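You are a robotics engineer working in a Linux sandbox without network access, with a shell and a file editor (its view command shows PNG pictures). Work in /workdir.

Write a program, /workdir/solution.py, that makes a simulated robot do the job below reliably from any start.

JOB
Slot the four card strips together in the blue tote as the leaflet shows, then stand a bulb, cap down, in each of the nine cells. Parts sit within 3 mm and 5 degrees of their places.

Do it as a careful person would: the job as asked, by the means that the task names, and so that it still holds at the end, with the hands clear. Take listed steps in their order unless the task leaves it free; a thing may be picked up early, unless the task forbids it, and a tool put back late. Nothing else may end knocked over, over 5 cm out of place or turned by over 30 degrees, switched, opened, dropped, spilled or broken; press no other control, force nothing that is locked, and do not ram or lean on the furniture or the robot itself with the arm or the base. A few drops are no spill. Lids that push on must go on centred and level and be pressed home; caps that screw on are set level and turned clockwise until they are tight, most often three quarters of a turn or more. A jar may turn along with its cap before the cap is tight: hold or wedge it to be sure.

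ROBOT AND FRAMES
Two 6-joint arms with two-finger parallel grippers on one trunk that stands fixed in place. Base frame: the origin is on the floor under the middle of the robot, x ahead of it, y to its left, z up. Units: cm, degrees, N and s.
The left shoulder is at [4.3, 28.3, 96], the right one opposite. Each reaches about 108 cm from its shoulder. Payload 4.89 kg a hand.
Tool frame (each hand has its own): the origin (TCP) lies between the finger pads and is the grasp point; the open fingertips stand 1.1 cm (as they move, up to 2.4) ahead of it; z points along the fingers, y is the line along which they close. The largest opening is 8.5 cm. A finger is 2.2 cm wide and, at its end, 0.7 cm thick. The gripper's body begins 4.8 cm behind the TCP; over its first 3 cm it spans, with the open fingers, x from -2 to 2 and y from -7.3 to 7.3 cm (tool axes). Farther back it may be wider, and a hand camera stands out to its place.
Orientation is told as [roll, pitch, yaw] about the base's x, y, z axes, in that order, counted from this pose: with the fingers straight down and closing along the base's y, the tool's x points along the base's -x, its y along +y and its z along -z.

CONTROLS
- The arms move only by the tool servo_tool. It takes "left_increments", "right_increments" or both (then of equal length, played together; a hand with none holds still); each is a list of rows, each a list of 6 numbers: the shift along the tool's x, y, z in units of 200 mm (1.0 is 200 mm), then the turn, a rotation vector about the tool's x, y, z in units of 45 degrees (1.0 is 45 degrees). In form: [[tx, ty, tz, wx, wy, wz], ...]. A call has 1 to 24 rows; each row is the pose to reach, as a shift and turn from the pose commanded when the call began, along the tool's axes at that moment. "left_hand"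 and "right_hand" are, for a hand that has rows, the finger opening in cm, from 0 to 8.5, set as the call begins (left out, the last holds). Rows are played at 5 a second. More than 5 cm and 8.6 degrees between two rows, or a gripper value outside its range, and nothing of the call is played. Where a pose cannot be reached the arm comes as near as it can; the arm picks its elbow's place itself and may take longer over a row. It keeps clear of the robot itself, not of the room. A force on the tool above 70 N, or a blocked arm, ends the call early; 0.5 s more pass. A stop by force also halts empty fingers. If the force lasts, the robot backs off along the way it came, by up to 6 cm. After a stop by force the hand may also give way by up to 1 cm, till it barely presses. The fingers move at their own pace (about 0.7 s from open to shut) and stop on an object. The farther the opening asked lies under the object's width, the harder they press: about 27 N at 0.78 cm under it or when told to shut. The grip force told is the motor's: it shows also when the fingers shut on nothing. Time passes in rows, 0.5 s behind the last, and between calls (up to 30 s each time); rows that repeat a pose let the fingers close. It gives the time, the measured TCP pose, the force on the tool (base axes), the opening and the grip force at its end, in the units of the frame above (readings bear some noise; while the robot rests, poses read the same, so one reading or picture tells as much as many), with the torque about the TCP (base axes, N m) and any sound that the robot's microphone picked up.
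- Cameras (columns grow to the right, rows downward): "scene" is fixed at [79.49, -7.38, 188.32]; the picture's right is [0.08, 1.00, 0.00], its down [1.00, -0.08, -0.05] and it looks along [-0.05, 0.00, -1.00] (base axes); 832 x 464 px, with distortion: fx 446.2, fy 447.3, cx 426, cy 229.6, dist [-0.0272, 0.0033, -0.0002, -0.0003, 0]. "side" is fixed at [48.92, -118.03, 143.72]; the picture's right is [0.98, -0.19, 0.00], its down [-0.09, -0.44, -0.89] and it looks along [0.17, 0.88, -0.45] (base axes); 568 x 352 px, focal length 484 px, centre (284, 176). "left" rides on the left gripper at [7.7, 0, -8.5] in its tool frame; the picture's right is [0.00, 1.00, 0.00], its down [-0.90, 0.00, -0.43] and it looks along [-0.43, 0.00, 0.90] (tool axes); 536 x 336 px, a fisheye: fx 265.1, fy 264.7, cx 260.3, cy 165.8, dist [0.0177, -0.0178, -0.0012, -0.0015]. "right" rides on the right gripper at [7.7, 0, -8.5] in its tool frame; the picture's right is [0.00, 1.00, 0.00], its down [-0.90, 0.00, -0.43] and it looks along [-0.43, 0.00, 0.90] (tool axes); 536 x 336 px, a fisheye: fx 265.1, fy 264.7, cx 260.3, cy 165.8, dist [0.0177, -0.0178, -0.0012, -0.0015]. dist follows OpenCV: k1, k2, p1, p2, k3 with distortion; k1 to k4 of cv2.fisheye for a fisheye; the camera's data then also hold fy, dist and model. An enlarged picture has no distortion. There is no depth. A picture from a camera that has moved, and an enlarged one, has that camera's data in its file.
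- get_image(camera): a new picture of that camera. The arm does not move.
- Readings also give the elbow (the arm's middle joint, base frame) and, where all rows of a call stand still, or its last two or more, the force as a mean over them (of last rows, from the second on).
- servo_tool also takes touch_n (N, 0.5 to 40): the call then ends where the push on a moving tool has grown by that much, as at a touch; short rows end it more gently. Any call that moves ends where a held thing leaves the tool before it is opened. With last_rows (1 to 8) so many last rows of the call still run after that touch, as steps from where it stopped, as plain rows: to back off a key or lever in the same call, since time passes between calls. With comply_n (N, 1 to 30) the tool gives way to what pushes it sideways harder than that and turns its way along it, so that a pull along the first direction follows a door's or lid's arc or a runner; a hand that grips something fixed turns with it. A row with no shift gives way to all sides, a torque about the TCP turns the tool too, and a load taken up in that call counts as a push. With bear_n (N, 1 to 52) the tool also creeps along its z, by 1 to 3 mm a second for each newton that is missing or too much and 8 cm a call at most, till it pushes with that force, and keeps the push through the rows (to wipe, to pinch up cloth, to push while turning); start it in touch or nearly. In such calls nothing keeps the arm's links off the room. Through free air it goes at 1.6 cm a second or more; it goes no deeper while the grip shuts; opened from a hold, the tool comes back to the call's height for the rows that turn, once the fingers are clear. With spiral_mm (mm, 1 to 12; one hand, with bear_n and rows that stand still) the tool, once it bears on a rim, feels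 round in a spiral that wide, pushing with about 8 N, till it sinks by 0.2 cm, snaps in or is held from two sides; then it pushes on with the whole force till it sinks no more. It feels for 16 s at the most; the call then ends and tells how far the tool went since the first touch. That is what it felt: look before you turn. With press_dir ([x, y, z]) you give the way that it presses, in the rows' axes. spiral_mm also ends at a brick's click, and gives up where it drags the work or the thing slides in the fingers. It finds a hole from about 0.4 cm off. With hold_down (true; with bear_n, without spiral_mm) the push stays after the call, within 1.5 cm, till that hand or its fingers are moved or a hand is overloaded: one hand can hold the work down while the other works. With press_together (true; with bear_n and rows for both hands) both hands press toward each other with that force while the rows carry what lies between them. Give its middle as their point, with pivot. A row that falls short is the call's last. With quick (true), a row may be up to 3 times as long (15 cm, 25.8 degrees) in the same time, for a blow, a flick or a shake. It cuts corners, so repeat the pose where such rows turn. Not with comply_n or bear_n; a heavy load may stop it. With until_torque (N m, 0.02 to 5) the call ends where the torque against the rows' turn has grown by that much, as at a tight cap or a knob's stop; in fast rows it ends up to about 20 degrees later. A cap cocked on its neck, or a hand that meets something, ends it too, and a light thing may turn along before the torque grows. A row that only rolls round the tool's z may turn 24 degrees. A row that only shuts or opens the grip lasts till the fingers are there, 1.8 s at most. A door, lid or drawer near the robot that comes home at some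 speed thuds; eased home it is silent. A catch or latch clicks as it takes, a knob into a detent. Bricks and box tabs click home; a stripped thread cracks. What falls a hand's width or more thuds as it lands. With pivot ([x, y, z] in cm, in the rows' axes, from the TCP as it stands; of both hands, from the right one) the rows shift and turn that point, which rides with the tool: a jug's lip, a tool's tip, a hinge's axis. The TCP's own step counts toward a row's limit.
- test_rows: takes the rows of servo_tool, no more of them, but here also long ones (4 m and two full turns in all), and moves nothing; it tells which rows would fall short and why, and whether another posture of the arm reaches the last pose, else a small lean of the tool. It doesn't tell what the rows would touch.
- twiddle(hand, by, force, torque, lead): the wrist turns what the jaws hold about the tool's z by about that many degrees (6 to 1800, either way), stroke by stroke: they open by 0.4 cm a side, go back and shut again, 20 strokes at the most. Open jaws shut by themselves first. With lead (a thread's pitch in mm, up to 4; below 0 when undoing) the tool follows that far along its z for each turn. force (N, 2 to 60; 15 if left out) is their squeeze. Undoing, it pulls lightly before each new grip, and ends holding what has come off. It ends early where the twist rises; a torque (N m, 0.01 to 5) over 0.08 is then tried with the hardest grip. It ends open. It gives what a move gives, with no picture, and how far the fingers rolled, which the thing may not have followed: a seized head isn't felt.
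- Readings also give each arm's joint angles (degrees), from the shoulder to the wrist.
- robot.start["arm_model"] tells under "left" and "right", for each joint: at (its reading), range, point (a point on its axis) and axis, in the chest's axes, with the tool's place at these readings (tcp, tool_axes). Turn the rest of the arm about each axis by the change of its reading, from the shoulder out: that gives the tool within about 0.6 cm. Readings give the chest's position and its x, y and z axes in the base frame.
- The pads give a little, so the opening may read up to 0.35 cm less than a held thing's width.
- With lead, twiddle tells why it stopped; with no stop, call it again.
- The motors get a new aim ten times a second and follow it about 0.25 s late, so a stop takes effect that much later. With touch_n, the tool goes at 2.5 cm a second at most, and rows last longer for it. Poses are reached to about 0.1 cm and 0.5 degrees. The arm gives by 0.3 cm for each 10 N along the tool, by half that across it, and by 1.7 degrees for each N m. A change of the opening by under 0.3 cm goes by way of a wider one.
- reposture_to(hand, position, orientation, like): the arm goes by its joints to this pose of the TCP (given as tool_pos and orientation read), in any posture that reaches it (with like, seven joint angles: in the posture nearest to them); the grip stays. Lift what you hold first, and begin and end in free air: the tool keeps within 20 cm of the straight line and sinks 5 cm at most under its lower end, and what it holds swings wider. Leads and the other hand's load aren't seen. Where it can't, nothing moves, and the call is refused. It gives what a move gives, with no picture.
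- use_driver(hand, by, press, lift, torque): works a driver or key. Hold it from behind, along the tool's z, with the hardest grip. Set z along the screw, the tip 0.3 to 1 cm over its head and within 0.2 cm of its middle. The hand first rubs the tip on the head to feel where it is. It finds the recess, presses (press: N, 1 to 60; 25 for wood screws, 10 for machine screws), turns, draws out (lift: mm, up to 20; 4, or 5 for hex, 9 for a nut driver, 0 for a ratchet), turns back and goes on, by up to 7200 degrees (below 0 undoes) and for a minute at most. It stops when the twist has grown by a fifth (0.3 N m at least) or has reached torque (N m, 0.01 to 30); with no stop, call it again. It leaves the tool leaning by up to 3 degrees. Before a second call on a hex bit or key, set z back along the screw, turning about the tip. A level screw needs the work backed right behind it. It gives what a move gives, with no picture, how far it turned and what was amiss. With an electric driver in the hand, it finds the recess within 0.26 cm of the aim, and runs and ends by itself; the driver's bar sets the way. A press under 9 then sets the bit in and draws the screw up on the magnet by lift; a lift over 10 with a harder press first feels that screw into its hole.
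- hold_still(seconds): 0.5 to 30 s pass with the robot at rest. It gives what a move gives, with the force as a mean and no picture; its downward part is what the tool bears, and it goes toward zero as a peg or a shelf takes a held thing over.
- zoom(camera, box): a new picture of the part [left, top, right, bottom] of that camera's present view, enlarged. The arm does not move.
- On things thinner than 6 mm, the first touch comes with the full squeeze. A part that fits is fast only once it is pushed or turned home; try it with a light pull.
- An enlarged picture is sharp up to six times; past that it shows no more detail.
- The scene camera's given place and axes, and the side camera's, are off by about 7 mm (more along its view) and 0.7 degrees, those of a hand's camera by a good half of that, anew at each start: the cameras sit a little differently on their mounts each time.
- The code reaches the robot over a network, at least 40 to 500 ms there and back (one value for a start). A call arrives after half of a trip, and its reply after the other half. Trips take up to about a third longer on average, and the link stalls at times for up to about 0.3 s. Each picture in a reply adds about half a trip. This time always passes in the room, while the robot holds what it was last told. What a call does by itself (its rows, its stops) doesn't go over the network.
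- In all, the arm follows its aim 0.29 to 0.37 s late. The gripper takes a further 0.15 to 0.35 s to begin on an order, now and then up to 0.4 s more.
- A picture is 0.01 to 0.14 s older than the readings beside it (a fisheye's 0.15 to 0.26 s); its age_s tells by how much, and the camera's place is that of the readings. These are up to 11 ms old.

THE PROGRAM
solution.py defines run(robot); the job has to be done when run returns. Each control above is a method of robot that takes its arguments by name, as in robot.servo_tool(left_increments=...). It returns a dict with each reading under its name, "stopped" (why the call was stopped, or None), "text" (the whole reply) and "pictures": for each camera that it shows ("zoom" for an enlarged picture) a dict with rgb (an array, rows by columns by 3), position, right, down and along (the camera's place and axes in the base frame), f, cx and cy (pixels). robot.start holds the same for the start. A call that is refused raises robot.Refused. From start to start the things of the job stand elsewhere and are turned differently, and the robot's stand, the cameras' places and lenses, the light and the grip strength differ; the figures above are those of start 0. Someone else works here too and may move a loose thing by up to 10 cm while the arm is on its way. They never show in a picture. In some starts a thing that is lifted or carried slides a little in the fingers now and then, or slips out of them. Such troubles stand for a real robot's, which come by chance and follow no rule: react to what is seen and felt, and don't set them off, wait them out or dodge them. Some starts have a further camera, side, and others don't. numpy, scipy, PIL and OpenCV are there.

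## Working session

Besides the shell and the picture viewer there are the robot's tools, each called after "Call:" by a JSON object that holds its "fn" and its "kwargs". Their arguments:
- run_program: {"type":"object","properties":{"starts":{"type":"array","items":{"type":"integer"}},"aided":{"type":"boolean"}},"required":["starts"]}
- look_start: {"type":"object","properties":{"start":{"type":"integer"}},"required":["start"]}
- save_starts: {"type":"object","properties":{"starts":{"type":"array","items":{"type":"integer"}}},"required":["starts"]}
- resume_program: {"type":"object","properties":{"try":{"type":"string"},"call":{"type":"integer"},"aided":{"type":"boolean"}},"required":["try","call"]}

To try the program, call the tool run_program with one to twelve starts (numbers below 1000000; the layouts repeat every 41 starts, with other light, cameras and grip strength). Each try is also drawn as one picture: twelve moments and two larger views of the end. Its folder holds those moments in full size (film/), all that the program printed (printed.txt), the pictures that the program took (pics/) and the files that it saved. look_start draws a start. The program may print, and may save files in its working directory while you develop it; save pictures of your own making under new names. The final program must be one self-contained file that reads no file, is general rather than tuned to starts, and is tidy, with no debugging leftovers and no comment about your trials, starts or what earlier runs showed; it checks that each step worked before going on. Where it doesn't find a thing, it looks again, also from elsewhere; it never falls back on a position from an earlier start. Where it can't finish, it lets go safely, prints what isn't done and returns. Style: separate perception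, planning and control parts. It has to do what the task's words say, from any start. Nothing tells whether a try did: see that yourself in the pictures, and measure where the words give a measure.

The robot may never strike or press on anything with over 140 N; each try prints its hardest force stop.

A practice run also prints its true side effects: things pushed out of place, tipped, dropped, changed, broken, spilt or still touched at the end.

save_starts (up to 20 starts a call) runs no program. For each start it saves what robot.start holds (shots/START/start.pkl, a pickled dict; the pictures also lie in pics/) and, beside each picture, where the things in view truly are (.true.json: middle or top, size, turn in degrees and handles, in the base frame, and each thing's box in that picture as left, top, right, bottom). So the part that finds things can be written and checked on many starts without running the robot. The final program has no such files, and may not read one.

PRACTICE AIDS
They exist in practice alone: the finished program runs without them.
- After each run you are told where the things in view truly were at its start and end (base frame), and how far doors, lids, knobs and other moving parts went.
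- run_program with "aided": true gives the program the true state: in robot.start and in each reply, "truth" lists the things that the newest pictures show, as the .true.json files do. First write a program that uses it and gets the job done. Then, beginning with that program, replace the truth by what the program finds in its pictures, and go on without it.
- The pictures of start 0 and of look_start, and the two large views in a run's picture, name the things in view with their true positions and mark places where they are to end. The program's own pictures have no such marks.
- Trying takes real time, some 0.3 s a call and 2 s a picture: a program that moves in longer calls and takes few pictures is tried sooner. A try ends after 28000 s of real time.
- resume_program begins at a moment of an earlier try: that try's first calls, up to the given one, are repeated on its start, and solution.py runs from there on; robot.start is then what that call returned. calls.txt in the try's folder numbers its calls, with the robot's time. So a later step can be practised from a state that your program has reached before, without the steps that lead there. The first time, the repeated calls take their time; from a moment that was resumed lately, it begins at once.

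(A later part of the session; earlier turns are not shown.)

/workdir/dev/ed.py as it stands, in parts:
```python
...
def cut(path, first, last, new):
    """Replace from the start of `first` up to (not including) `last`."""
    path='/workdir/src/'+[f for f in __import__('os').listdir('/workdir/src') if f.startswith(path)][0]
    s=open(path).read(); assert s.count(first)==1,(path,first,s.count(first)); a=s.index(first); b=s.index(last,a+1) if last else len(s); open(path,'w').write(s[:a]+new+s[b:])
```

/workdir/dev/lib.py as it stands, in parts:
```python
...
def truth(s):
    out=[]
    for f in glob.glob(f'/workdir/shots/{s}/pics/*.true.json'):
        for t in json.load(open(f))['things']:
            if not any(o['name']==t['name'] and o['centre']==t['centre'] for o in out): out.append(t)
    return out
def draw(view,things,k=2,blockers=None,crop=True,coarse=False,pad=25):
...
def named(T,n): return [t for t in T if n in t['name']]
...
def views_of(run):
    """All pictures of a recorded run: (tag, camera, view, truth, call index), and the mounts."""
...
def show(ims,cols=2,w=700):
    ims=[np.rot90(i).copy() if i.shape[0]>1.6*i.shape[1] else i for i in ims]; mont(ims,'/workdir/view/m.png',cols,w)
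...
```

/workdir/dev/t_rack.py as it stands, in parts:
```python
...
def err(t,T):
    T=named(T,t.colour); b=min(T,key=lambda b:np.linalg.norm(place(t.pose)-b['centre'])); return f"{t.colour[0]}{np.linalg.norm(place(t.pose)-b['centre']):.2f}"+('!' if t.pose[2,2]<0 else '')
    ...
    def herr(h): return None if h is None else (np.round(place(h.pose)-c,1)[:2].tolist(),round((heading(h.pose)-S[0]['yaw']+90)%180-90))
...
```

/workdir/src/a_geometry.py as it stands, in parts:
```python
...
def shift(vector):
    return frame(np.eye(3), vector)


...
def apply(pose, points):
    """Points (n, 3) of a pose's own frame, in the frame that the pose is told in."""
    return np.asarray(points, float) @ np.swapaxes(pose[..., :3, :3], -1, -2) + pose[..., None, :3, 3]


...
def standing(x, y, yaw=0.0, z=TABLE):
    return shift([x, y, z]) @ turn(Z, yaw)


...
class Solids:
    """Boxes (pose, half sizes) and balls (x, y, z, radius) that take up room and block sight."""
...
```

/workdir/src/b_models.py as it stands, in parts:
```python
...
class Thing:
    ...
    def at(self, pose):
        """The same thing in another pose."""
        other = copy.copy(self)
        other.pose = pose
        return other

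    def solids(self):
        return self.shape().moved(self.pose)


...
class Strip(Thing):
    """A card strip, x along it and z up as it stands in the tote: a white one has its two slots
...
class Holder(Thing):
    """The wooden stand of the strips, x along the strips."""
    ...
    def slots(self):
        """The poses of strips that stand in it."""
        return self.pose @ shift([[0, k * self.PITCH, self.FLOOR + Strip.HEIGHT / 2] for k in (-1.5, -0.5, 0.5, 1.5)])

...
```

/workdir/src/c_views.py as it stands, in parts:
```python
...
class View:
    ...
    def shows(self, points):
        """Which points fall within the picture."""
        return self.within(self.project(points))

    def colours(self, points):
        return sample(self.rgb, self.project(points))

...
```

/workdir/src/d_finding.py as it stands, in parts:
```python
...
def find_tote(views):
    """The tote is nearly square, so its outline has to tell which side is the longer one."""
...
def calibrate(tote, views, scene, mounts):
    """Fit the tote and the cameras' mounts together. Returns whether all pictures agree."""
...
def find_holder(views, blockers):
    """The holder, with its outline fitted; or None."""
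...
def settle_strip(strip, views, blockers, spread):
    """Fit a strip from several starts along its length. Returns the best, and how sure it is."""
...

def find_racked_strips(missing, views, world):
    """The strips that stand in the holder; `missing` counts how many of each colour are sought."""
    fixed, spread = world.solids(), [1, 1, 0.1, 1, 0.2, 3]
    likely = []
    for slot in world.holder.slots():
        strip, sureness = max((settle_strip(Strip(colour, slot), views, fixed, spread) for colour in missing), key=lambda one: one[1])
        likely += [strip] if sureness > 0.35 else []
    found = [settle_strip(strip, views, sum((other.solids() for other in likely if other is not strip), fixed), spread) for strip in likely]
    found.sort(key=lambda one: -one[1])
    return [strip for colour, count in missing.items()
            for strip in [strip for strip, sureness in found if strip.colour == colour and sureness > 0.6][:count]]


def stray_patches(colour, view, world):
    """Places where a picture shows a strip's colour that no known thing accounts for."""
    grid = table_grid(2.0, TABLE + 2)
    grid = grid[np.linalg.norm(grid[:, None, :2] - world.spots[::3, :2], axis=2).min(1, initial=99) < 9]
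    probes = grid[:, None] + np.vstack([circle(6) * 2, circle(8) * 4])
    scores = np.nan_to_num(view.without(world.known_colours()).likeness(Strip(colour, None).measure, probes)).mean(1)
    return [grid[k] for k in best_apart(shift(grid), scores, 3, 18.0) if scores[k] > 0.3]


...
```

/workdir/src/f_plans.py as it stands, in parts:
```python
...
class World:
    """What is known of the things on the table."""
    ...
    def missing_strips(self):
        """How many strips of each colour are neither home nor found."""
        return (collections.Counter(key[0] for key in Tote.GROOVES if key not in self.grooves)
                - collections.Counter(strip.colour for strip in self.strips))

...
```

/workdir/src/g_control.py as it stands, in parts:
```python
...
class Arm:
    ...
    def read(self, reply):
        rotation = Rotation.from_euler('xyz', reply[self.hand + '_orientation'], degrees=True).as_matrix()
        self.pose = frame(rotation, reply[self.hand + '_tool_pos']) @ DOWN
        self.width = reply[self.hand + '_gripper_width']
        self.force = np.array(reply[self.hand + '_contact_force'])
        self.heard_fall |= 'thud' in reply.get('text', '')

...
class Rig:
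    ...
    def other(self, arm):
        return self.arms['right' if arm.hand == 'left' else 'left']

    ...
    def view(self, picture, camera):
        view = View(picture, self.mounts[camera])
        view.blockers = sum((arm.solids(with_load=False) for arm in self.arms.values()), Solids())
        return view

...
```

```bash
cd /workdir; cat src/i_handling.py src/j_job.py
```

```text
# ======================================================================================
# Control: taking and putting
# ======================================================================================

class Handler:
    """Takes things and puts them, and checks each step."""

    def __init__(self, rig):
        self.rig, self.world = rig, rig.world

    def take(self, take):
        rig, world, arm, thing = self.rig, self.world, self.rig.arms[take.hand], take.thing
        arm.grip(take.opening)
        rig.travel(arm, backed(thing.pose @ take.grasp, BACK_OFF))
        if rig.heard_fall() or not still_there(thing, [rig.look(arm.hand)], world.solids(thing)):
            raise Setback('the thing to be taken is no longer in its place')
        tool = thing.pose @ take.grasp
        rig.make_way(arm, tool[None])
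        arm.move(backed(tool, 5))
        if arm.move(tool, step=0.5, rest=1, touch=10):
            raise Setback('the fingers met something on their way')
        arm.grip(thing.GRIP)
        if not arm.holds(thing):
            arm.grip(take.opening)
            raise Setback('the fingers did not get hold')
        world.remove(thing)
        arm.load = held(thing, arm.pose)
        arm.move(raised(arm.hand, arm.aim, place(arm.aim)[2] + 3.0), step=1.0)

    def check_load(self, arm, put):
        """See how the load sits in the fingers and where its tray stands. Returns the put, brought up to date."""
        rig, world = self.rig, self.world
        tools = put.poses @ inverse(arm.load.pose)
        middle = apply(arm.pose @ arm.load.pose, arm.load.balls()[:, :3]).mean(0)
        views = rig.watch(arm, middle - Z, np.concatenate([tools, backed(tools[-1:], BACK_OFF)]))
        thing, support = refit_held(arm.carried(), arm.pose, views, world.solids())
        if support < 0.4:
            raise Setback('the held thing was not seen clearly')
        arm.load = held(thing, arm.pose)
        if put.tray is None:
            return put
        before = put.tray.pose
        if fit(put.tray, views, flat(0.3, 0.7), (0.8, 0.4, 0.2, 0.12), world.contents() + thing.solids()) < 0.45:
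            put.tray.pose = before
            raise Setback('a tray is no longer in its place')
        return put._replace(poses=put.tray.pose @ inverse(before) @ put.poses)

    def hover(self, arm, plan):
        """Bring the load over its place until a check finds it there. Returns the put."""
        for _ in range(4):
            put = plan()
            if put is None:
                raise Setback('there is no way to put the held thing')
            self.rig.travel(arm, put.poses[0] @ inverse(arm.load.pose))
            put = self.check_load(arm, put)
            error = untwist(inverse(put.poses[0]) @ arm.carried().pose)
            if np.linalg.norm(error[:3]) < 0.6 and np.linalg.norm(error[3:5]) < 4:
                return put
        raise Setback('the held thing does not stay still in the fingers')

    def put_strip(self, arm):
        world = self.world
        for _ in range(4):
            put = self.hover(arm, lambda: (plan_strip_put(arm.hand, arm.load, arm.aim, world) or [None])[0])
            if self.insert_strip(arm, put.poses @ inverse(arm.load.pose)):
                break
        else:
            raise Setback('the strip does not go into its grooves')
        strip = arm.load.at(put.poses[-1])
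        arm.release(STRIP_RELEASE)
        arm.move(backed(arm.aim, BACK_OFF), rest=2)
        if not is_home(strip, self.rig.watch(arm, place(strip.pose) + 2 * Z, arm.aim[None]), world.solids()):
            raise Setback('the strip is not home')
        world.grooves.add(put.key)

    @staticmethod
    def insert_strip(arm, tools):
        """Lead the strip into its grooves. Where it catches, lift it out again and return False."""
        arm.move(tools[0])
        if not arm.move(tools[1], step=0.4, touch=5):
            arm.move(*tools[2:4], step=0.2)
            arm.move(tools[4], lifted(tools[5], -0.3), step=0.4, touch=12)
            if place(arm.pose - tools[5])[2] < 0.4:
                return True
        arm.move(lifted(arm.aim, place(tools[0] - arm.aim)[2]), step=1.0)
        return False

    def put_bulb(self, arm):
        world = self.world

        def plan():
            puts = (plan_bulb_put(kind, arm.hand, arm.load, arm.aim, world) for kind in BULB_LEANS)
            return next(filter(None, puts), None)

        for attempt in range(4):
            put = self.hover(arm, plan)
            if self.seat_bulb(arm, *put.poses @ inverse(arm.load.pose), attempt):
                break
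        else:
            raise Setback('the bulb does not go into its place')
        bulb = arm.load.at(put.poses[-1])
        arm.release(BULB_RELEASE if put.tray is world.tote else BULB_OPENING)
        arm.move(backed(arm.aim, 2), step=0.6)
        arm.move(backed(arm.aim, BACK_OFF - 2), rest=2)
        if not still_there(bulb, [self.rig.look(arm.hand)], world.solids()):
            raise Setback('the bulb did not stay where it was put')
        world.add_bulb(bulb)

    @staticmethod
    def seat_bulb(arm, top, home, attempt):
        """Lower the bulb until it bears on the floor. Where its cap meets a socket's rim, try just beside;
        if that fails too, lift it out again and return False."""
        arm.move(top)
        if not arm.move(lifted(home, 3.0), step=0.5, touch=5):
            for offset in np.vstack([np.zeros(3), 0.13 * apply(turn(Z, 45 * attempt), circle(4))]):
                aim = shift(offset) @ home
                if offset.any():
                    arm.move(lifted(aim, 2.9), step=0.5)
                touched = arm.move(lifted(aim, -0.6), step=0.25, touch=3)
                height = place(arm.pose - home)[2]
                if touched and height < 0.35:
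                    return True
                if not 1.6 < height < 2.8:
                    break
        arm.move(lifted(arm.aim, place(top - arm.aim)[2]), step=1.0)
        return False


# ======================================================================================
# The job
# ======================================================================================

class Job:
    MOST_STEPS, MOST_SETBACKS = 90, 14

    def __init__(self, robot):
        self.world = World()
        self.rig = Rig(robot, self.world)
        self.scout, self.handler = Scout(self.rig), Handler(self.rig)
        self.inspected = False

    def step(self):
        """Do the next thing that the state of the world calls for."""
        world, rig = self.world, self.rig
        loaded = [arm for arm in rig.arms.values() if arm.load]
        self.inspected = False
        if not world.surveyed or not world.left_to_do():
            self.scout.survey()
            self.inspected = True
        elif loaded and isinstance(loaded[0].load, Strip):
            self.handler.put_strip(loaded[0])
        elif loaded:
            self.handler.put_bulb(loaded[0])
        elif rig.heard_fall():
            world.surveyed = False
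        elif world.open_grooves():
            colour = world.open_grooves()[0][0]
            take = plan_strip_take([strip for strip in world.strips if strip.colour == colour], rig.aims(), world)
            if take is None:
                raise Setback(f'no {colour} strip can be taken')
            self.handler.take(take)
        else:
            take = plan_next_bulb(rig.aims(), world)
            if take is None:
                raise Setback('no bulb can be taken')
            if take.thing.sure:
                self.handler.take(take)
            else:
                self.scout.look_closer(take.thing)

    def withdraw(self):
        """Lift both hands clear of whatever they are at."""
        self.world.surveyed = False
        for arm in self.rig.arms.values():
            if place(arm.aim)[2] < TABLE + 14:
                if arm.load is None:
                    arm.move(backed(arm.aim, 4), step=1.0)
                arm.move(raised(arm.hand, arm.aim, TABLE + (19 if arm.load else 15)), step=1.5)

    def work(self):
        setbacks, troubled = 0, False
        for _ in range(self.MOST_STEPS):
            try:
                if troubled:
                    troubled = False
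                    self.withdraw()
                self.step()
            except Setback as setback:
                print(f'Setback: {setback}.')
                setbacks, troubled = setbacks + 1, True
            if setbacks > self.MOST_SETBACKS or (self.inspected and not self.world.left_to_do()):
                return

    def finish(self):
        for arm in self.rig.arms.values():
            if arm.load is None:
                self.rig.park(arm)


def run(robot):
    job = Job(robot)
    job.work()
    job.finish()
    left = job.world.left_to_do()
    print(f'Not done: {left}.' if left else 'Done: four strips and nine bulbs are in the tote.')
```

```bash
cd /workdir/dev; cat lib.py ed.py rec.py trace.py replay.py t_plan.py t_rack.py t_held.py final.py
```

```text
"""Load the source parts into one namespace, plus helpers for looking at data."""
import glob,pickle,json,sys,time
for _f in sorted(glob.glob('/workdir/src/*.py')): exec(compile(open(_f).read(),_f,'exec'))
sys.path.insert(0,'/workdir/dev'); sys.path.insert(0,'/workdir')
from mont import mont
np.set_printoptions(precision=2,suppress=True,linewidth=170)
def start(s): return pickle.load(open(f'/workdir/shots/{s}/start.pkl','rb'))
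def truth(s):
    out=[]
    for f in glob.glob(f'/workdir/shots/{s}/pics/*.true.json'):
        for t in json.load(open(f))['things']:
            if not any(o['name']==t['name'] and o['centre']==t['centre'] for o in out): out.append(t)
    return out
def draw(view,things,k=2,blockers=None,crop=True,coarse=False,pad=25):
    im=cv2.resize((view.rgb[...,::-1]*255).clip(0,255).astype(np.uint8),None,fx=k,fy=k,interpolation=cv2.INTER_CUBIC); U=[]
    for t in things:
        if not hasattr(t,'outline'): continue
        p,n,c=visible_outline(t,view,blockers or Solids(),coarse)
        for u in (view.project(p)+.5)*k-.5: cv2.circle(im,tuple((u*8).round().astype(int)),8,(0,0,255),-1,cv2.LINE_AA,3); U.append(u)
    if crop and U:
        a=np.maximum(np.min(U,0)-pad*k,0).astype(int); b=(np.max(U,0)+pad*k).astype(int); im=im[a[1]:b[1],a[0]:b[0]].copy()
    return im
def draw_balls(im,view,balls,k=1,col=(0,0,255)):
    for b in balls:
        u=(view.project(b[:3])+.5)*k-.5; r=b[3]/view.pixel(b[:3])*k
        if np.abs(u).max()<5000 and r<2000: cv2.circle(im,tuple(u.round().astype(int)),int(r),col,1,cv2.LINE_AA)
    return im
def bgr(view,k=1): return cv2.resize((view.rgb[...,::-1]*255).clip(0,255).astype(np.uint8),None,fx=k,fy=k,interpolation=cv2.INTER_CUBIC)
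import os
def named(T,n): return [t for t in T if n in t['name']]
def calls(run): return pickle.load(open(f'/workdir/runs/{run}/calls.pkl','rb'))
def arms_of(reply):
    class R: start=reply
    return {h:Arm(R,h) for h in HANDS}
def views_of(run):
    """All pictures of a recorded run: (tag, camera, view, truth, call index), and the mounts."""
    log=calls(run); mounts={c:np.zeros(6) for c in log[0][2]['pictures']}; out=[]; last=log[0][2]
    for i,(n,k,r,tag) in enumerate(log):
        if 'left_tool_pos' in r: last=r
        if n in ('get_image','zoom'):
            c=k['camera']; v=View(r['pictures'][c if n=='get_image' else 'zoom'],mounts[c]); A=arms_of(last)
            v.blockers=A['left'].solids()+A['right'].solids(); v.tag,v.cam,v.truth,v.i,v.arms,v.zoomed=tag,c,r.get('truth'),i,A,n=='zoom'; out.append(v)
    return out,mounts
RUNS=[f'008_start{s}' for s in (0,2,3,7,10,11,12,14)]
def calibrated(run):
    V,M=views_of(run); sc=[v for v in V if v.tag=='scene']; tv=[v for v in V if v.tag=='tote']
    tote=find_tote(sc)
    fit(tote,tv,flat(3,3),(2.5,1.5,1,.5),mounts=[M['left'],M['right']],mount_spread=[.3]*6)
    sup=fit(tote,tv,flat(1,1),(.4,.25,.15,.1),mounts=[M['left'],M['right']],mount_spread=[.4]*6)
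    sup2=fit(tote,[v for v in V if v.tag in('scene','scene_bulbs')],np.zeros(6),(3,2,1,.5,.3,.2),mounts=[M['scene']],mount_spread=[.7,.7,1.2,.7,.7,.7])
    return V,M,tote,sup,sup2
def show(ims,cols=2,w=700):
    ims=[np.rot90(i).copy() if i.shape[0]>1.6*i.shape[1] else i for i in ims]; mont(ims,'/workdir/view/m.png',cols,w)
def unplain(p):
    if p is None: return None
    return Strip(p[1],p[2].copy()) if p[0]=='Strip' else globals()[p[0]](p[2].copy())
def cases(run,kind):
    log=calls(run); C,_=pickle.load(open(f'/workdir/runs/{run}/cases.pkl','rb')); out=[]
    for k,i,t,tool,vs,b in C:
        if k!=kind: continue
        V=[]; T=[]
        for j,cam,m,bx,bl in vs:
            r=log[j][2]; v=View(r['pictures'].get('zoom') or r['pictures'][cam],m); v.blockers=Solids(bx,bl); v.i,v.cam=j,cam; V.append(v); T+=r.get('truth') or []
        out.append((i,unplain(t),tool,V,Solids(*b),T))
    return out
def states(run): return pickle.load(open(f'/workdir/runs/{run}/cases.pkl','rb'))[1]
def world_of(st):
    w=World()
    for k,p in st['things'].items(): setattr(w,k,unplain(p))
    w.strips=[unplain(p) for p in st['strips']]; w.bulbs=[unplain(p) for p in st['bulbs']]; w.grooves,w.cells,w.spots,w.surveyed=set(st['grooves']),set(st['cells']),st['spots'],st['surveyed']; return w
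def views_in(run,a,b):
    """Views of calls a..b with the mounts of the next snapshot."""
    log=calls(run); S=states(run); st=next((s for s in S if s['i']>=b),S[-1]); out=[]; last=log[0][2]
    for i,(n,k,r,tag) in enumerate(log[:b+1]):
        if 'left_tool_pos' in r: last=r
        if n in ('get_image','zoom') and i>=a:
            c=k['camera']; v=View(r['pictures'][c if n=='get_image' else 'zoom'],st['mounts'].get(c,np.zeros(6))); A=arms_of(last)
            v.blockers=A['left'].solids()+A['right'].solids(); v.cam,v.truth,v.i=c,r.get('truth'),i; out.append(v)
    return out,world_of(st)
def sub(path, old, new):
    path='/workdir/src/'+[f for f in __import__('os').listdir('/workdir/src') if f.startswith(path)][0]
    s=open(path).read(); assert s.count(old)==1,(path,old,s.count(old)); open(path,'w').write(s.replace(old,new))
def cut(path, first, last, new):
    """Replace from the start of `first` up to (not including) `last`."""
    path='/workdir/src/'+[f for f in __import__('os').listdir('/workdir/src') if f.startswith(path)][0]
    s=open(path).read(); assert s.count(first)==1,(path,first,s.count(first)); a=s.index(first); b=s.index(last,a+1) if last else len(s); open(path,'w').write(s[:a]+new+s[b:])


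# ---- development recorder ----
import pickle as _pk, time as _time, traceback as _tb
class Rec:
    def __init__(s, robot):
        s.r = robot; s.start = robot.start; s.Refused = robot.Refused; s.log = [('start', {}, dict(robot.start), '')]; s.tag = ''; s.truth = robot.start.get('truth'); s.t = 0
    def __getattr__(s, name):
        def call(**k):
            r = getattr(s.r, name)(**k); s.log.append((name, k, dict(r), s.tag)); s.t = r.get('t', s.t)
            if r.get('truth'): s.truth = r['truth']
            return r
        return call
    def now(s): return len(s.log) - 1, s.t
    def save(s): _pk.dump(s.log, open('calls.pkl', 'wb'))
np.set_printoptions(precision=2, suppress=True, linewidth=160)


# ---- development tracing ----
import functools as _ft, sys as _sys
_LOG = []; _REC = [None]
def _now(): return _REC[0].now() if _REC[0] else (0, 0)
def _say(*a):
    _LOG.append('%3d %6.1f ' % _now() + ' '.join(str(x) for x in a))
def _true_of(thing):
    T = (_REC[0].truth if _REC[0] else None) or []
    if isinstance(thing, Strip): name, c = thing.colour + ' partition', place(thing.pose)
    elif isinstance(thing, Bulb): name, c = 'pearl', place(thing.pose) - 1.97 * thing.pose[:3, 2]
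    else: name, c = {'Tote': 'tote', 'Carrier': 'carrier', 'Holder': 'holder', 'Leaflet': 'xx'}[type(thing).__name__], place(thing.pose) + Z * {'Tote': 2.8, 'Carrier': 1.4}.get(type(thing).__name__, 1.3)
    T = [t for t in T if name in t['name']]
    if not T: return ''
    t = min(T, key=lambda t: np.linalg.norm(np.array(t['centre']) - c))
    return f"err {c - t['centre']} true yaw {t['yaw']} tilt {t.get('tilt')}"
def _show(thing):
    if thing is None: return 'None'
    return f"{getattr(thing, 'colour', type(thing).__name__)} {place(thing.pose)} yaw {heading(thing.pose):.1f} tilt {angle(thing.pose[:3, 2], Z):.1f} {_true_of(thing)}"
def _wrap(owner, name, before=None, after=None):
    f = owner[name] if isinstance(owner, dict) else getattr(owner, name)
    @_ft.wraps(f)
    def g(*a, **k):
        if before: before(*a, **k)
        t = _time.process_time()
        try: r = f(*a, **k)
        except Setback as e:
            if not getattr(e, 'said', 0): _say('SETBACK in', name, e); e.said = 1
            raise
        if after: after(r, *a, **k)
        if _time.process_time() - t > 4 and isinstance(owner, dict): _say('   slow', name, round(_time.process_time() - t, 1))
        return r
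    if isinstance(owner, dict): owner[name] = g
    else: setattr(owner, name, g)
def _world(r, self):
    w = self.world
    _say('SURVEY grooves', sorted(w.grooves), 'cells', len(w.cells), 'bulbs', len(w.bulbs), 'strips', len(w.strips))
    for t in [w.tote, w.carrier, w.holder] + w.strips + w.bulbs: _say('    ', _show(t), '' if getattr(t, 'sure', True) else 'unsure')
_G = globals()
_wrap(Scout, 'survey', after=_world)
_wrap(Scout, 'look_closer', after=lambda r, s, b: _say('closer', _show(b)))
_wrap(Handler, 'take', before=lambda s, t: _say('TAKE', t.hand, _show(t.thing), 'tool tilt %.0f lean %.0f open %.1f' % (angle(-(t.thing.pose @ t.grasp)[:3, 2], Z), angle(-t.grasp[:3, 2], Z), t.opening)))
_wrap(Handler, 'put_strip', after=lambda r, s, a: _say('PUT strip', sorted(s.world.grooves)))
_wrap(Handler, 'put_bulb', after=lambda r, s, a: _say('PUT bulb', len(s.world.cells)))
_wrap(Handler, 'check_load', after=lambda r, s, a, p: _say('  check', type(p.tray).__name__, p.key, 'off', untwist(inverse(r.poses[0]) @ a.carried().pose), 'tray moved', place(r.poses[-1] - p.poses[-1])))
_wrap(_G, 'refit_held', after=lambda r, t, *a: _say('  held %.2f' % r[1], untwist(inverse(t.pose) @ r[0].pose), _show(r[0])))
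_wrap(_G, 'still_there', after=lambda r, t, *a: _say('  there', r, _show(t)))
_wrap(Arm, 'follow', after=lambda r, s, path, step=4, rest=0, touch=None: _say('   follow', s.hand, 'touched' if r else 'free', 'left', place(path[-1] - s.pose), 'F', s.force) if touch else None)
_wrap(Job, 'step')
_wrap(_G, 'colour_share', after=lambda r, *a: _say('   share %.2f' % r))
for _n in ('find_bulbs', 'plan_next_bulb', 'plan_strip_take', 'find_racked_strips'): _wrap(_G, _n)
_fit = fit
def fit(thing, views, *a, **k):
    p = thing.pose; r = _fit(thing, views, *a, **k); who = _sys._getframe(1).f_code.co_name
    if who not in ('find_bulbs', 'refit_held', 'find_tote', 'calibrate', '<genexpr>', 'locate_stands'): _say('   fit', who, type(thing).__name__, '%.2f' % r, untwist(inverse(p) @ thing.pose))
    return r
_run = run
def run(robot):
    rec = _REC[0] = robot if isinstance(robot, Rec) else Rec(robot)
    try: _run(rec)
    except Exception: _LOG.append(_tb.format_exc()); print(_tb.format_exc()[-600:])
    if rec is not robot:
        rec.save(); open('log.txt', 'w').write('\n'.join(_LOG) + '\n')
    print('calls %d t %.0f' % rec.now())
_CASES = []; _STATES = []
def _plain(t): return None if t is None else (type(t).__name__, getattr(t, 'colour', None), t.pose.copy())
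def _views(vs): return [(v.i, v.cam, v.mount.copy(), v.blockers.boxes, v.blockers.balls) for v in vs]
def _tagview(r, s, picture, camera): r.i, r.cam = _now()[0], camera
_wrap(Rig, 'view', after=_tagview)
_wrap(_G, 'refit_held', before=lambda t, tool, vs, b: _CASES.append(('held', _now()[0], _plain(t), tool, _views(vs), (b.boxes, b.balls))))
_wrap(_G, 'still_there', before=lambda t, vs, b: _CASES.append(('there', _now()[0], _plain(t), None, _views(vs), (b.boxes, b.balls))))
def _snap(job):
    w = job.world
    return dict(i=_now()[0], things={k: _plain(getattr(w, k)) for k in ('tote', 'carrier', 'holder', 'leaflet')}, strips=[_plain(t) for t in w.strips], bulbs=[_plain(t) for t in w.bulbs],
                grooves=set(w.grooves), cells=set(w.cells), spots=w.spots, surveyed=w.surveyed, mounts={k: m.copy() for k, m in job.rig.mounts.items()},
                arms={h: (a.aim, a.opening, _plain(a.load)) for h, a in job.rig.arms.items()})
class _Stop(Exception): pass
def _before_step(job):
    _STATES.append(_snap(job)); S = [l[11:] for l in _LOG if 'SETBACK' in l]
    if len(S) > 2 and len(set(S[-3:])) == 1 and not any('PUT' in l for l in _LOG[[k for k, l in enumerate(_LOG) if 'SETBACK' in l][-3]:]): raise _Stop('same setback three times')
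_wrap(Job, 'step', before=_before_step)
_save = Rec.save
def _save_all(s): _save(s); _pk.dump((_CASES, _STATES), open('cases.pkl', 'wb'))
Rec.save = _save_all
_wrap(_G, 'is_home', before=lambda t, vs, b: _CASES.append(('home', _now()[0], _plain(t), None, _views(vs), (b.boxes, b.balls))))
"""Replay a recorded try offline with the present source, up to where it diverges."""
import lib
from lib import *
for _f in ('rec','trace'): exec(compile(open(f'/workdir/dev/{_f}.py').read(),_f,'exec'),lib.__dict__)
from lib import *
class Diverged(BaseException): pass
class Tape:
    Refused=RuntimeError
    def __init__(s,run,stop=None,loose=False): s.log=calls(run); s.start=s.log[0][2]; s.i=0; s.stop=stop; s.loose=loose
    def __getattr__(s,name):
        def call(**k):
            s.i+=1
            if s.i>=len(s.log) or (s.stop and s.i>s.stop): raise Diverged(f'end at {s.i}')
            n,kk,r,_=s.log[s.i]
            if n!=name or (not s.loose and (set(k)!=set(kk) or any(np.shape(k[x])!=np.shape(kk[x]) or ('incr' in x and np.abs(np.array(k[x])-kk[x]).max()>.03) for x in k))): raise Diverged(f'diverged at {s.i}: {name} {list(k)} vs {n} {list(kk)}')
            return r
        return call
def replay(run,stop=None,loose=False):
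    """Returns the job as it stood at the end, and the local variables of the frames at that moment."""
    rec=lib.Rec(Tape(run,stop,loose)); lib._REC[0]=rec; lib._LOG.clear(); job=Job(rec); frames={}
    try: job.work()
    except (Diverged,Exception) as e:
        print(e if isinstance(e,Diverged) else lib._tb.format_exc()); tb=e.__traceback__
        while tb: frames[tb.tb_frame.f_code.co_name]=tb.tb_frame.f_locals; tb=tb.tb_next
    return job,frames
if __name__=='__main__':
    replay(sys.argv[1],int(sys.argv[2]) if len(sys.argv)>2 else None); print('\n'.join(lib._LOG[-int(sys.argv[3]) if len(sys.argv)>3 else 0:]))
from lib import *
def true_world(s):
    T=truth(s); w=World(); v=View(start(s)['pictures']['scene'],np.zeros(6))
    t=named(T,'tote')[0]; w.tote=Tote(standing(*t['centre'][:2],t['yaw']))
    t=named(T,'carrier'); w.carrier=Carrier(standing(*t[0]['centre'][:2],t[0]['yaw'])) if t else find_standing(Carrier(None),[v],range(-45,45,10))
    S=named(T,'partition'); w.strips=[Strip(t['name'].split()[0],standing(*t['centre'][:2],t['yaw'],t['centre'][2])) for t in S]
    w.holder=Holder(standing(*np.mean([t['centre'] for t in S],0)[:2],S[0]['yaw']))
    w.leaflet=find_standing(Leaflet(None),[v],range(-60,61,10)); w.spots=find_spots(v)
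    for t in named(T,'pearl'):
        R=turn(Z,t['yaw'])@turn(Y,t['tilt']); w.bulbs.append(Bulb(frame(R[:3,:3],np.array(t['centre'])+1.97*R[:3,2])))
    w.surveyed=True; return w
def dry(w):
    aims={h:parked(h) for h in HANDS}; out=[]
    def go(h,goal,riders,tag):
        r=plan_route(h,aims[h],goal,riders,w.obstacles())
        if r is None: out.append('NOROUTE-'+tag+str(joints(h,aims[h])[0].round())+str(joints(h,goal)[0].round()))
        aims[h]=goal
    for i in range(25):
        if not w.left_to_do(): break
        if w.open_grooves(): take=plan_strip_take([s for s in w.strips if s.colour==w.open_grooves()[0][0]],aims,w)
        else: take=plan_next_bulb(aims,w)
        if take is None: out.append('NOTAKE'); break
        h=take.hand; tool=take.thing.pose@take.grasp; go(h,backed(tool,BACK_OFF),hand_balls(take.opening),'take'); w.remove(take.thing); load=held(take.thing,tool); aims[h]=raised(h,tool,place(tool)[2]+3)
        riders=np.vstack([hand_balls(4.8 if isinstance(load,Bulb) else .3),Solids(balls=load.balls()).moved(load.pose).balls])
        if isinstance(load,Strip): put=plan_strip_put(h,load,aims[h],w)[0]
        else: put=next(filter(None,(plan_bulb_put(k,h,load,aims[h],w) for k in BULB_LEANS)))
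        go(h,put.poses[0]@inverse(load.pose),riders,'put'); aims[h]=backed(put.poses[-1]@inverse(load.pose),BACK_OFF)
        if isinstance(load,Strip): w.grooves.add(put.key)
        else: w.add_bulb(load.at(put.poses[-1]))
        out.append(f"{h[0]}{angle(-take.grasp[:3,2],Z):.0f}"+('' if put.tray is w.tote else 'C' if put.tray else 'T'))
    return ' '.join(out)
if __name__=='__main__':
    for s in map(int,sys.argv[1:]):
        t=time.time(); print(s,dry(true_world(s)),round(time.time()-t),flush=True)
from lib import *
def err(t,T):
    T=named(T,t.colour); b=min(T,key=lambda b:np.linalg.norm(place(t.pose)-b['centre'])); return f"{t.colour[0]}{np.linalg.norm(place(t.pose)-b['centre']):.2f}"+('!' if t.pose[2,2]<0 else '')
def first_survey(run):
    s=int(run.split('start')[1]); T=truth(s%41 if s>59 else s)
    if run.startswith('008'):
        V,M=views_of(run); sc=[v for v in V if v.tag=='scene'][0]; tv=[v for v in V if v.tag=='tote']; hv=[v for v in V if v.tag=='holder']
    else:
        V,M=views_of(run); sc,tv,hv=V[0],V[1:7],[v for v in V[7:9] if v.cam=='left']
    w=World(); w.tote=find_tote([sc]); ok=calibrate(w.tote,tv,sc,M); sup=fit(w.tote,[sc],flat(0,0),(.2,))
    w.leaflet=find_standing(Leaflet(None),[sc],range(-60,61,10)); S=named(T,'partition'); c=np.mean([t['centre'] for t in S],0)
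    def herr(h): return None if h is None else (np.round(place(h.pose)-c,1)[:2].tolist(),round((heading(h.pose)-S[0]['yaw']+90)%180-90))
    t=time.time(); h0=find_holder([sc],Solids()); out=[run,ok,'%.2f'%sup,herr(h0)]
    if hv:
        w.holder=find_holder(hv,Solids()); out+=[herr(w.holder)]
        out+=[err(x,T) for x in find_racked_strips(w.missing_strips(),hv+[sc],w)]
    print(*out,round(time.time()-t),flush=True)
if __name__=='__main__':
    for r in sys.argv[1:]: first_survey(r)
from lib import *
def true_err(t,T):
    if isinstance(t,Strip): c=place(t.pose); T=named(T,t.colour)
    else: c=place(t.pose)-1.97*t.pose[:3,2]; T=named(T,'pearl')
    if not T: return ''
    b=min(T,key=lambda b:np.linalg.norm(c-b['centre'])); return f"err {(c-b['centre'])@t.pose[:3,:3]} tilt {angle(t.pose[:3,2],Z):.1f}/{b['tilt']}"
if __name__=='__main__':
  want=list(map(int,sys.argv[2:])); ims=[]
  for i,t,tool,V,B,T in cases(sys.argv[1],'held'):
    if want and i not in want: continue
    r,sup=refit_held(t,tool,V,B); print(i,type(t).__name__,'%.2f'%sup,untwist(inverse(t.pose)@r.pose),true_err(r,T))
    if want: ims+=[draw(v,[r],int(os.environ.get('K',4)),B,pad=12) for v in V]
  if want: show(ims,int(os.environ.get("C",2)),int(os.environ.get("W",700)))
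"""End state against the tote, from the last truth of an aided try."""
from lib import *
def final(run):
    log=calls(run); T={}
    last=[r['truth'] for n,k,r,_ in log if r.get('truth') and len(named(r['truth'],'pearl'))>=9 and named(r['truth'],'tote')][-1]
    t=named(last,'tote')[0]; tote=Tote(standing(*t['centre'][:2],t['yaw'])); out=[]
    for b in named(last,'pearl'):
        d=min((np.array(b['centre'])-place(tote.seat(c))+1.97*Z for c in Tote.CELLS),key=np.linalg.norm); out.append(f"{np.linalg.norm(d):.2f}/{b['tilt']}")
    print(run,' '.join(out))
for r in sys.argv[1:]: final(r)
```

```bash
cd /workdir/dev; cat > t_h.py <<'E'
from t_rack import *
ims=[]
for run in ['008_start2','008_start14','011_start10']:
    s=int(run.split('start')[1]); T=truth(s)
    V,M=views_of(run)
    if run.startswith('008'): sc=[v for v in V if v.tag=='scene'][0]; tv=[v for v in V if v.tag=='tote']; hv=[v for v in V if v.tag=='holder']
    else: sc,tv,hv=V[0],V[1:7],[v for v in V[7:9] if v.cam=='left']
    w=World(); w.tote=find_tote([sc]); ok=calibrate(w.tote,tv,sc,M)
    S=named(T,'partition'); c=np.mean([t['centre'] for t in S],0); h=Holder(standing(*c[:2],S[0]['yaw']))
    print(run,len(hv),named(T,'holder'))
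    ims+=[draw(v,[h],3,pad=40) for v in hv[:2]]
show(ims,3,600)
E
python3 t_h.py
```

```text
008_start2 2 []
008_start14 2 [{'name': 'strip holder', 'centre': [60.4, 41.0, 75.3], 'size': [19.0, 10.0, 2.6], 'yaw': -105.0, 'tilt': 0, 'foot_top_z': [74.0, 76.6], 'box': [163, 155, 203, 174]}]
011_start10 2 [{'name': 'strip holder', 'centre': [76.2, 34.8, 75.3], 'size': [19.0, 10.0, 2.6], 'yaw': -101.0, 'tilt': 0, 'foot_top_z': [74.0, 76.6], 'box': [175, 150, 199, 164]}]
```

View /workdir/view/m.png

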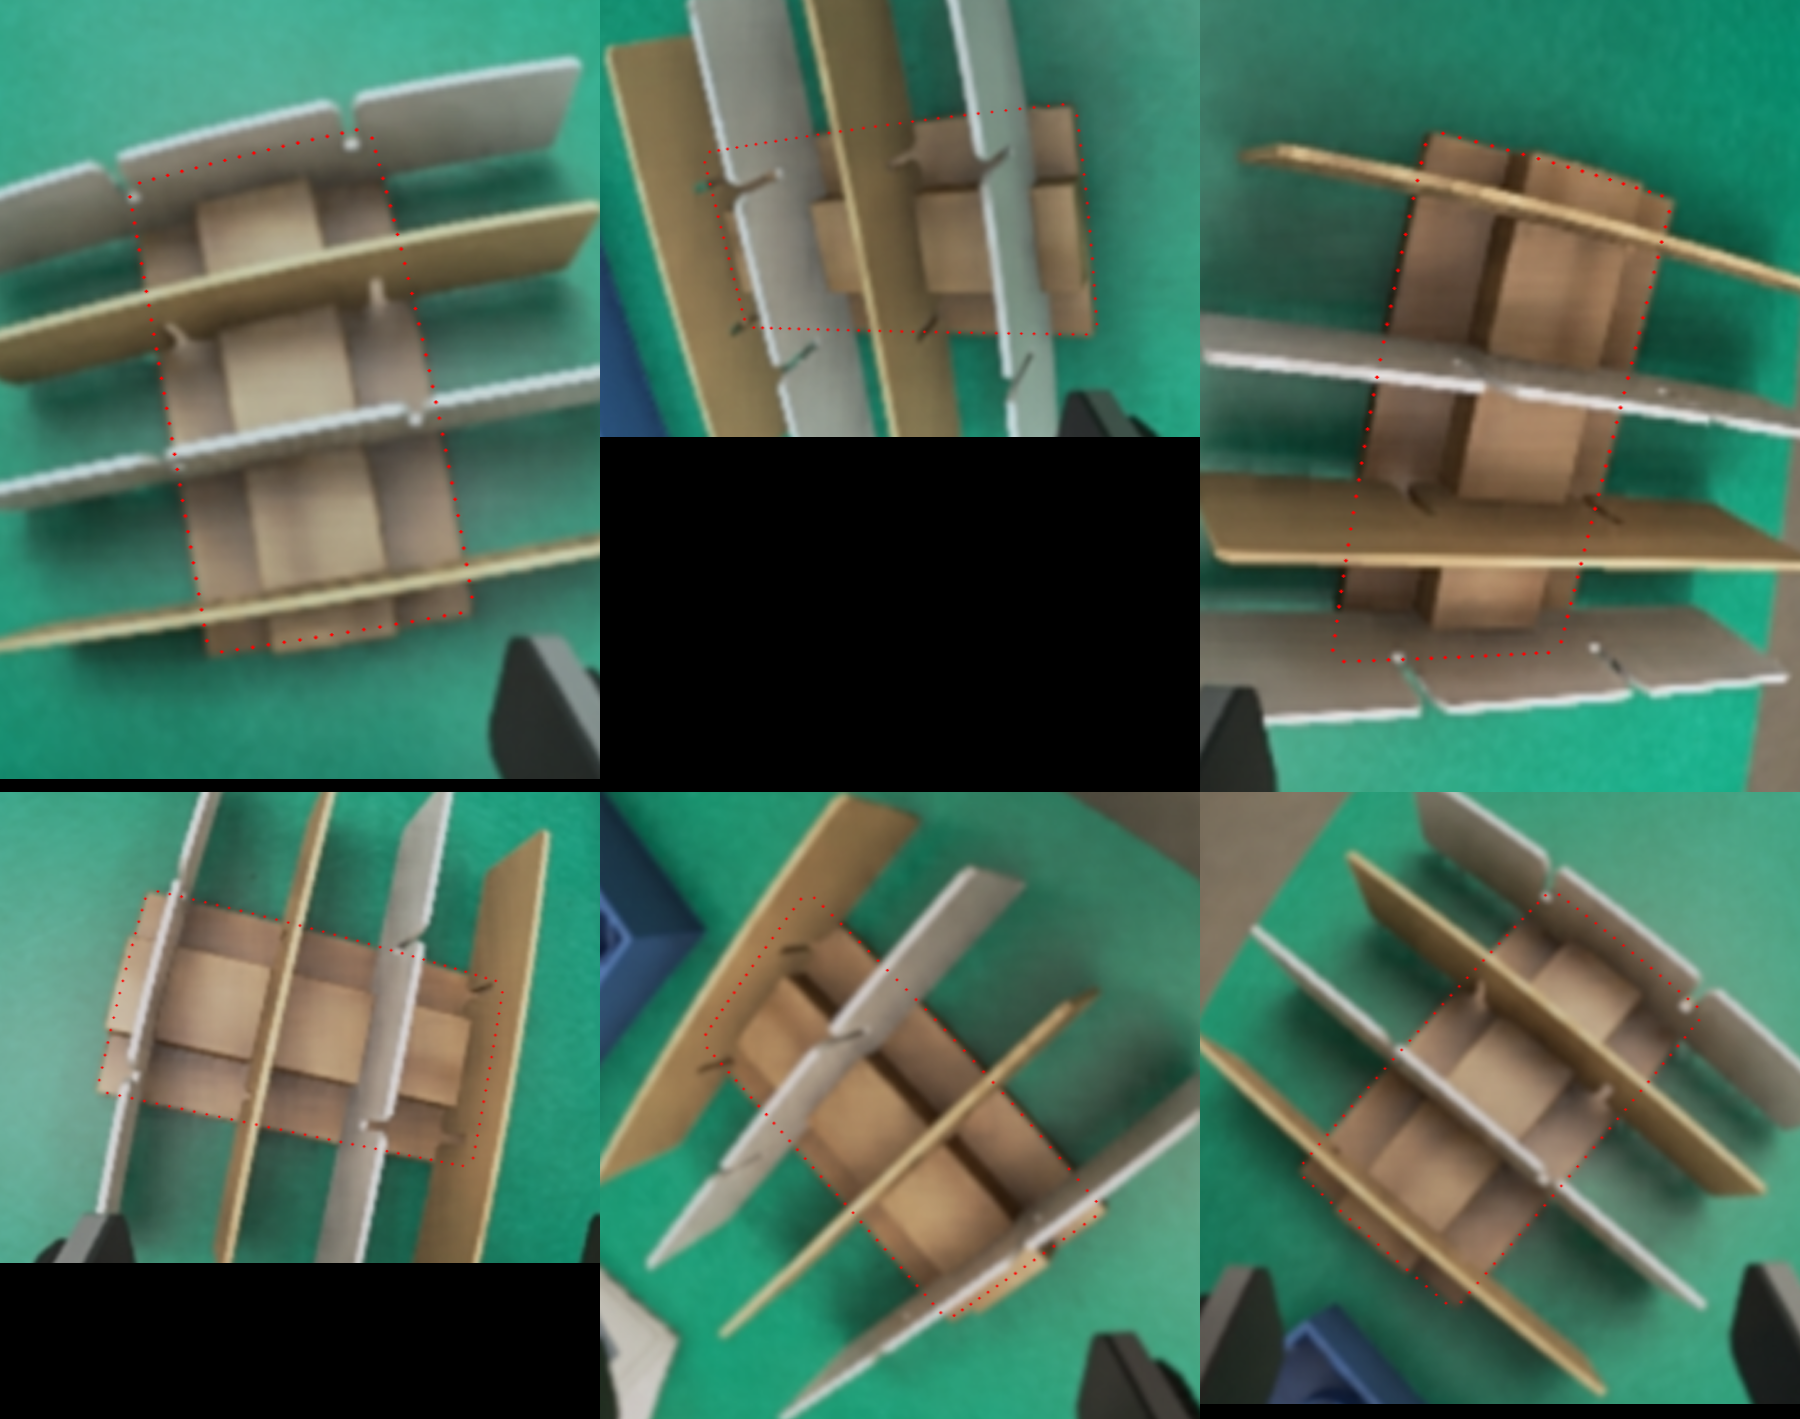

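```bash
cd /workdir/dev; cat > /tmp/e.py <<'E'
from ed import *
cut('d_','def find_racked_strips','def stray_patches','''def align_holder(holder, views):
    """The holder, shifted so that its slots lie under the strips' bright top edges. The strips hide its own ends."""
    tops = np.array([[x, y, Strip.HEIGHT / 2] for y in (0, -0.5, 0.5) for x in np.r_[-10:-5.5, 6:10.5]])
    poses = holder.pose @ shift(np.outer(np.arange(-2.4, 2.45, 0.05), Y))
    points = np.array([apply(holder.at(pose).slots(), tops) for pose in poses])
    reds = np.array([view.colours(points)[..., 0] * view.shows(points) for view in views]).reshape(len(views), len(poses), 4, 3, -1)
    ridges = np.maximum(reds[..., 0, :] - reds[..., 1:, :].max(-2), 0).mean((0, 2, 3))
    return holder.at(poses[np.argmax(ridges)])


def find_racked_strips(holder, missing, views, fixed):
    """The strips that stand in the holder; `missing` counts how many of each colour are sought."""
    fixed, spread = fixed + holder.solids(), [1, 1, 0.1, 1, 0.2, 3]
    likely = []
    for slot in holder.slots():
        strip, sureness = max((settle_strip(Strip(colour, slot), views, fixed, spread) for colour in missing), key=lambda one: one[1])
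        likely += [strip] if sureness > 0.35 else []
    found = [settle_strip(strip, views, sum((other.solids() for other in likely if other is not strip), fixed), spread) for strip in likely]
    found.sort(key=lambda one: -one[1])
    return [strip for colour, count in missing.items()
            for strip in [strip for strip, sureness in found if strip.colour == colour and sureness > 0.6][:count]]


''')
E
python3 /tmp/e.py; python3 - <<'E'
s=open('t_rack.py').read()
s=s.replace("""w.holder=find_holder(hv,Solids()); out+=[herr(w.holder)]
        out+=[err(x,T) for x in find_racked_strips(w.missing_strips(),hv+[sc],w)]""","""h=align_holder(find_holder(hv,Solids()),hv); out+=[herr(h)]
        out+=[err(x,T) for x in find_racked_strips(h,w.missing_strips(),hv+[sc],w.solids())]""")
open('t_rack.py','w').write(s)
E
(python3 t_rack.py 008_start{0,2,3,7,10,11,12} & python3 t_rack.py 008_start14 011_start{1,10,24,33,36}; wait)
```

```text
Traceback (most recent call last):
  File "/tmp/e.py", line 1, in <module>
    from ed import *
ModuleNotFoundError: No module named 'ed'
Traceback (most recent call last):
  File "/workdir/dev/t_rack.py", line 19, in <module>
    for r in sys.argv[1:]: first_survey(r)
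                           ~~~~~~~~~~~~^^^
  File "/workdir/dev/t_rack.py", line 15, in first_survey
    h=align_holder(find_holder(hv,Solids()),hv); out+=[herr(h)]
      ^^^^^^^^^^^^
NameError: name 'align_holder' is not defined. Did you mean: 'find_holder'?
Traceback (most recent call last):
  File "/workdir/dev/t_rack.py", line 19, in <module>
    for r in sys.argv[1:]: first_survey(r)
                           ~~~~~~~~~~~~^^^
  File "/workdir/dev/t_rack.py", line 15, in first_survey
    h=align_holder(find_holder(hv,Solids()),hv); out+=[herr(h)]
      ^^^^^^^^^^^^
NameError: name 'align_holder' is not defined. Did you mean: 'find_holder'?
```

```bash
cd /workdir/dev; export PYTHONPATH=/workdir/dev; python3 /tmp/e.py; (python3 t_rack.py 008_start{0,2,3,7,10,11,12} & python3 t_rack.py 008_start14 011_start{1,10,24,33,36}; wait)
```

```text
Traceback (most recent call last):
  File "/workdir/dev/t_rack.py", line 1, in <module>
    from lib import *
  File "/workdir/dev/lib.py", line 3, in <module>
    for _f in sorted(glob.glob('/workdir/src/*.py')): exec(compile(open(_f).read(),_f,'exec'))
                                                      ~~~~^^^^^^^^^^^^^^^^^^^^^^^^^^^^^^^^^^^^
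  File "/workdir/src/a_geometry.py", line 11, in <module>
    import cv2
ModuleNotFoundError: No module named 'cv2'
Traceback (most recent call last):
  File "/workdir/dev/t_rack.py", line 1, in <module>
    from lib import *
  File "/workdir/dev/lib.py", line 3, in <module>
    for _f in sorted(glob.glob('/workdir/src/*.py')): exec(compile(open(_f).read(),_f,'exec'))
                                                      ~~~~^^^^^^^^^^^^^^^^^^^^^^^^^^^^^^^^^^^^
  File "/workdir/src/a_geometry.py", line 11, in <module>
    import cv2
ModuleNotFoundError: No module named 'cv2'
```

```bash
cd /workdir/dev; (python3 t_rack.py 008_start{0,2,3,7,10,11,12} & python3 t_rack.py 008_start14 011_start{1,10,24,33,36}; wait)
```

```text
008_start14 True 0.94 ([0.0, 0.8], 1) ([-0.1, 0.1], 0) w0.10 w0.16 b0.16 b0.08 9
008_start0 True 0.91 ([-0.4, 0.6], 0) ([-0.1, 0.1], 0) w0.12 w0.21 b0.16 b0.14 9
008_start2 True 0.94 ([-0.1, 0.5], 0) ([-0.0, -0.1], 0) w0.25 w0.22 b0.20 9
011_start1 True 0.96 ([-0.1, 0.2], 0) ([-0.1, 0.0], 0) w0.08 w0.06 b0.09 b0.11 9
008_start3 True 0.95 ([-0.3, 0.9], -1) ([-0.1, 0.2], 0) w0.14 w0.22 b0.17 b0.16 9
011_start10 True 0.96 ([0.9, 2.7], 5) ([0.0, 0.1], 0) w0.28 w0.19 b0.20 b0.21 9
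008_start7 True 0.94 ([-0.2, 0.1], 0) ([-0.2, -0.1], 0) w0.22 w0.18 b0.17 b0.17 9
011_start24 True 0.95 ([-0.1, 0.3], 0) ([0.1, 0.1], 0) w0.13 w0.13 b0.16 b0.18 10
011_start33 True 0.94 ([0.1, 0.1], 0) 0
008_start10 True 0.96 ([0.9, 2.8], 5) ([0.0, 0.2], 0) w0.08 w0.08 b0.17 b0.13 9
011_start36 True 0.98 ([0.0, 0.0], 0) ([0.1, 0.0], 0) w0.05 w0.24 b0.08 b0.16 9
008_start11 True 0.97 ([-0.1, 0.1], 1) ([-0.1, -0.1], 0) w0.10 w0.17 b0.14 b0.20 8
008_start12 True 0.78 ([0.1, -0.1], 2) ([-0.0, -0.1], 1) w0.16 w0.17 b0.14 b0.20 9
```

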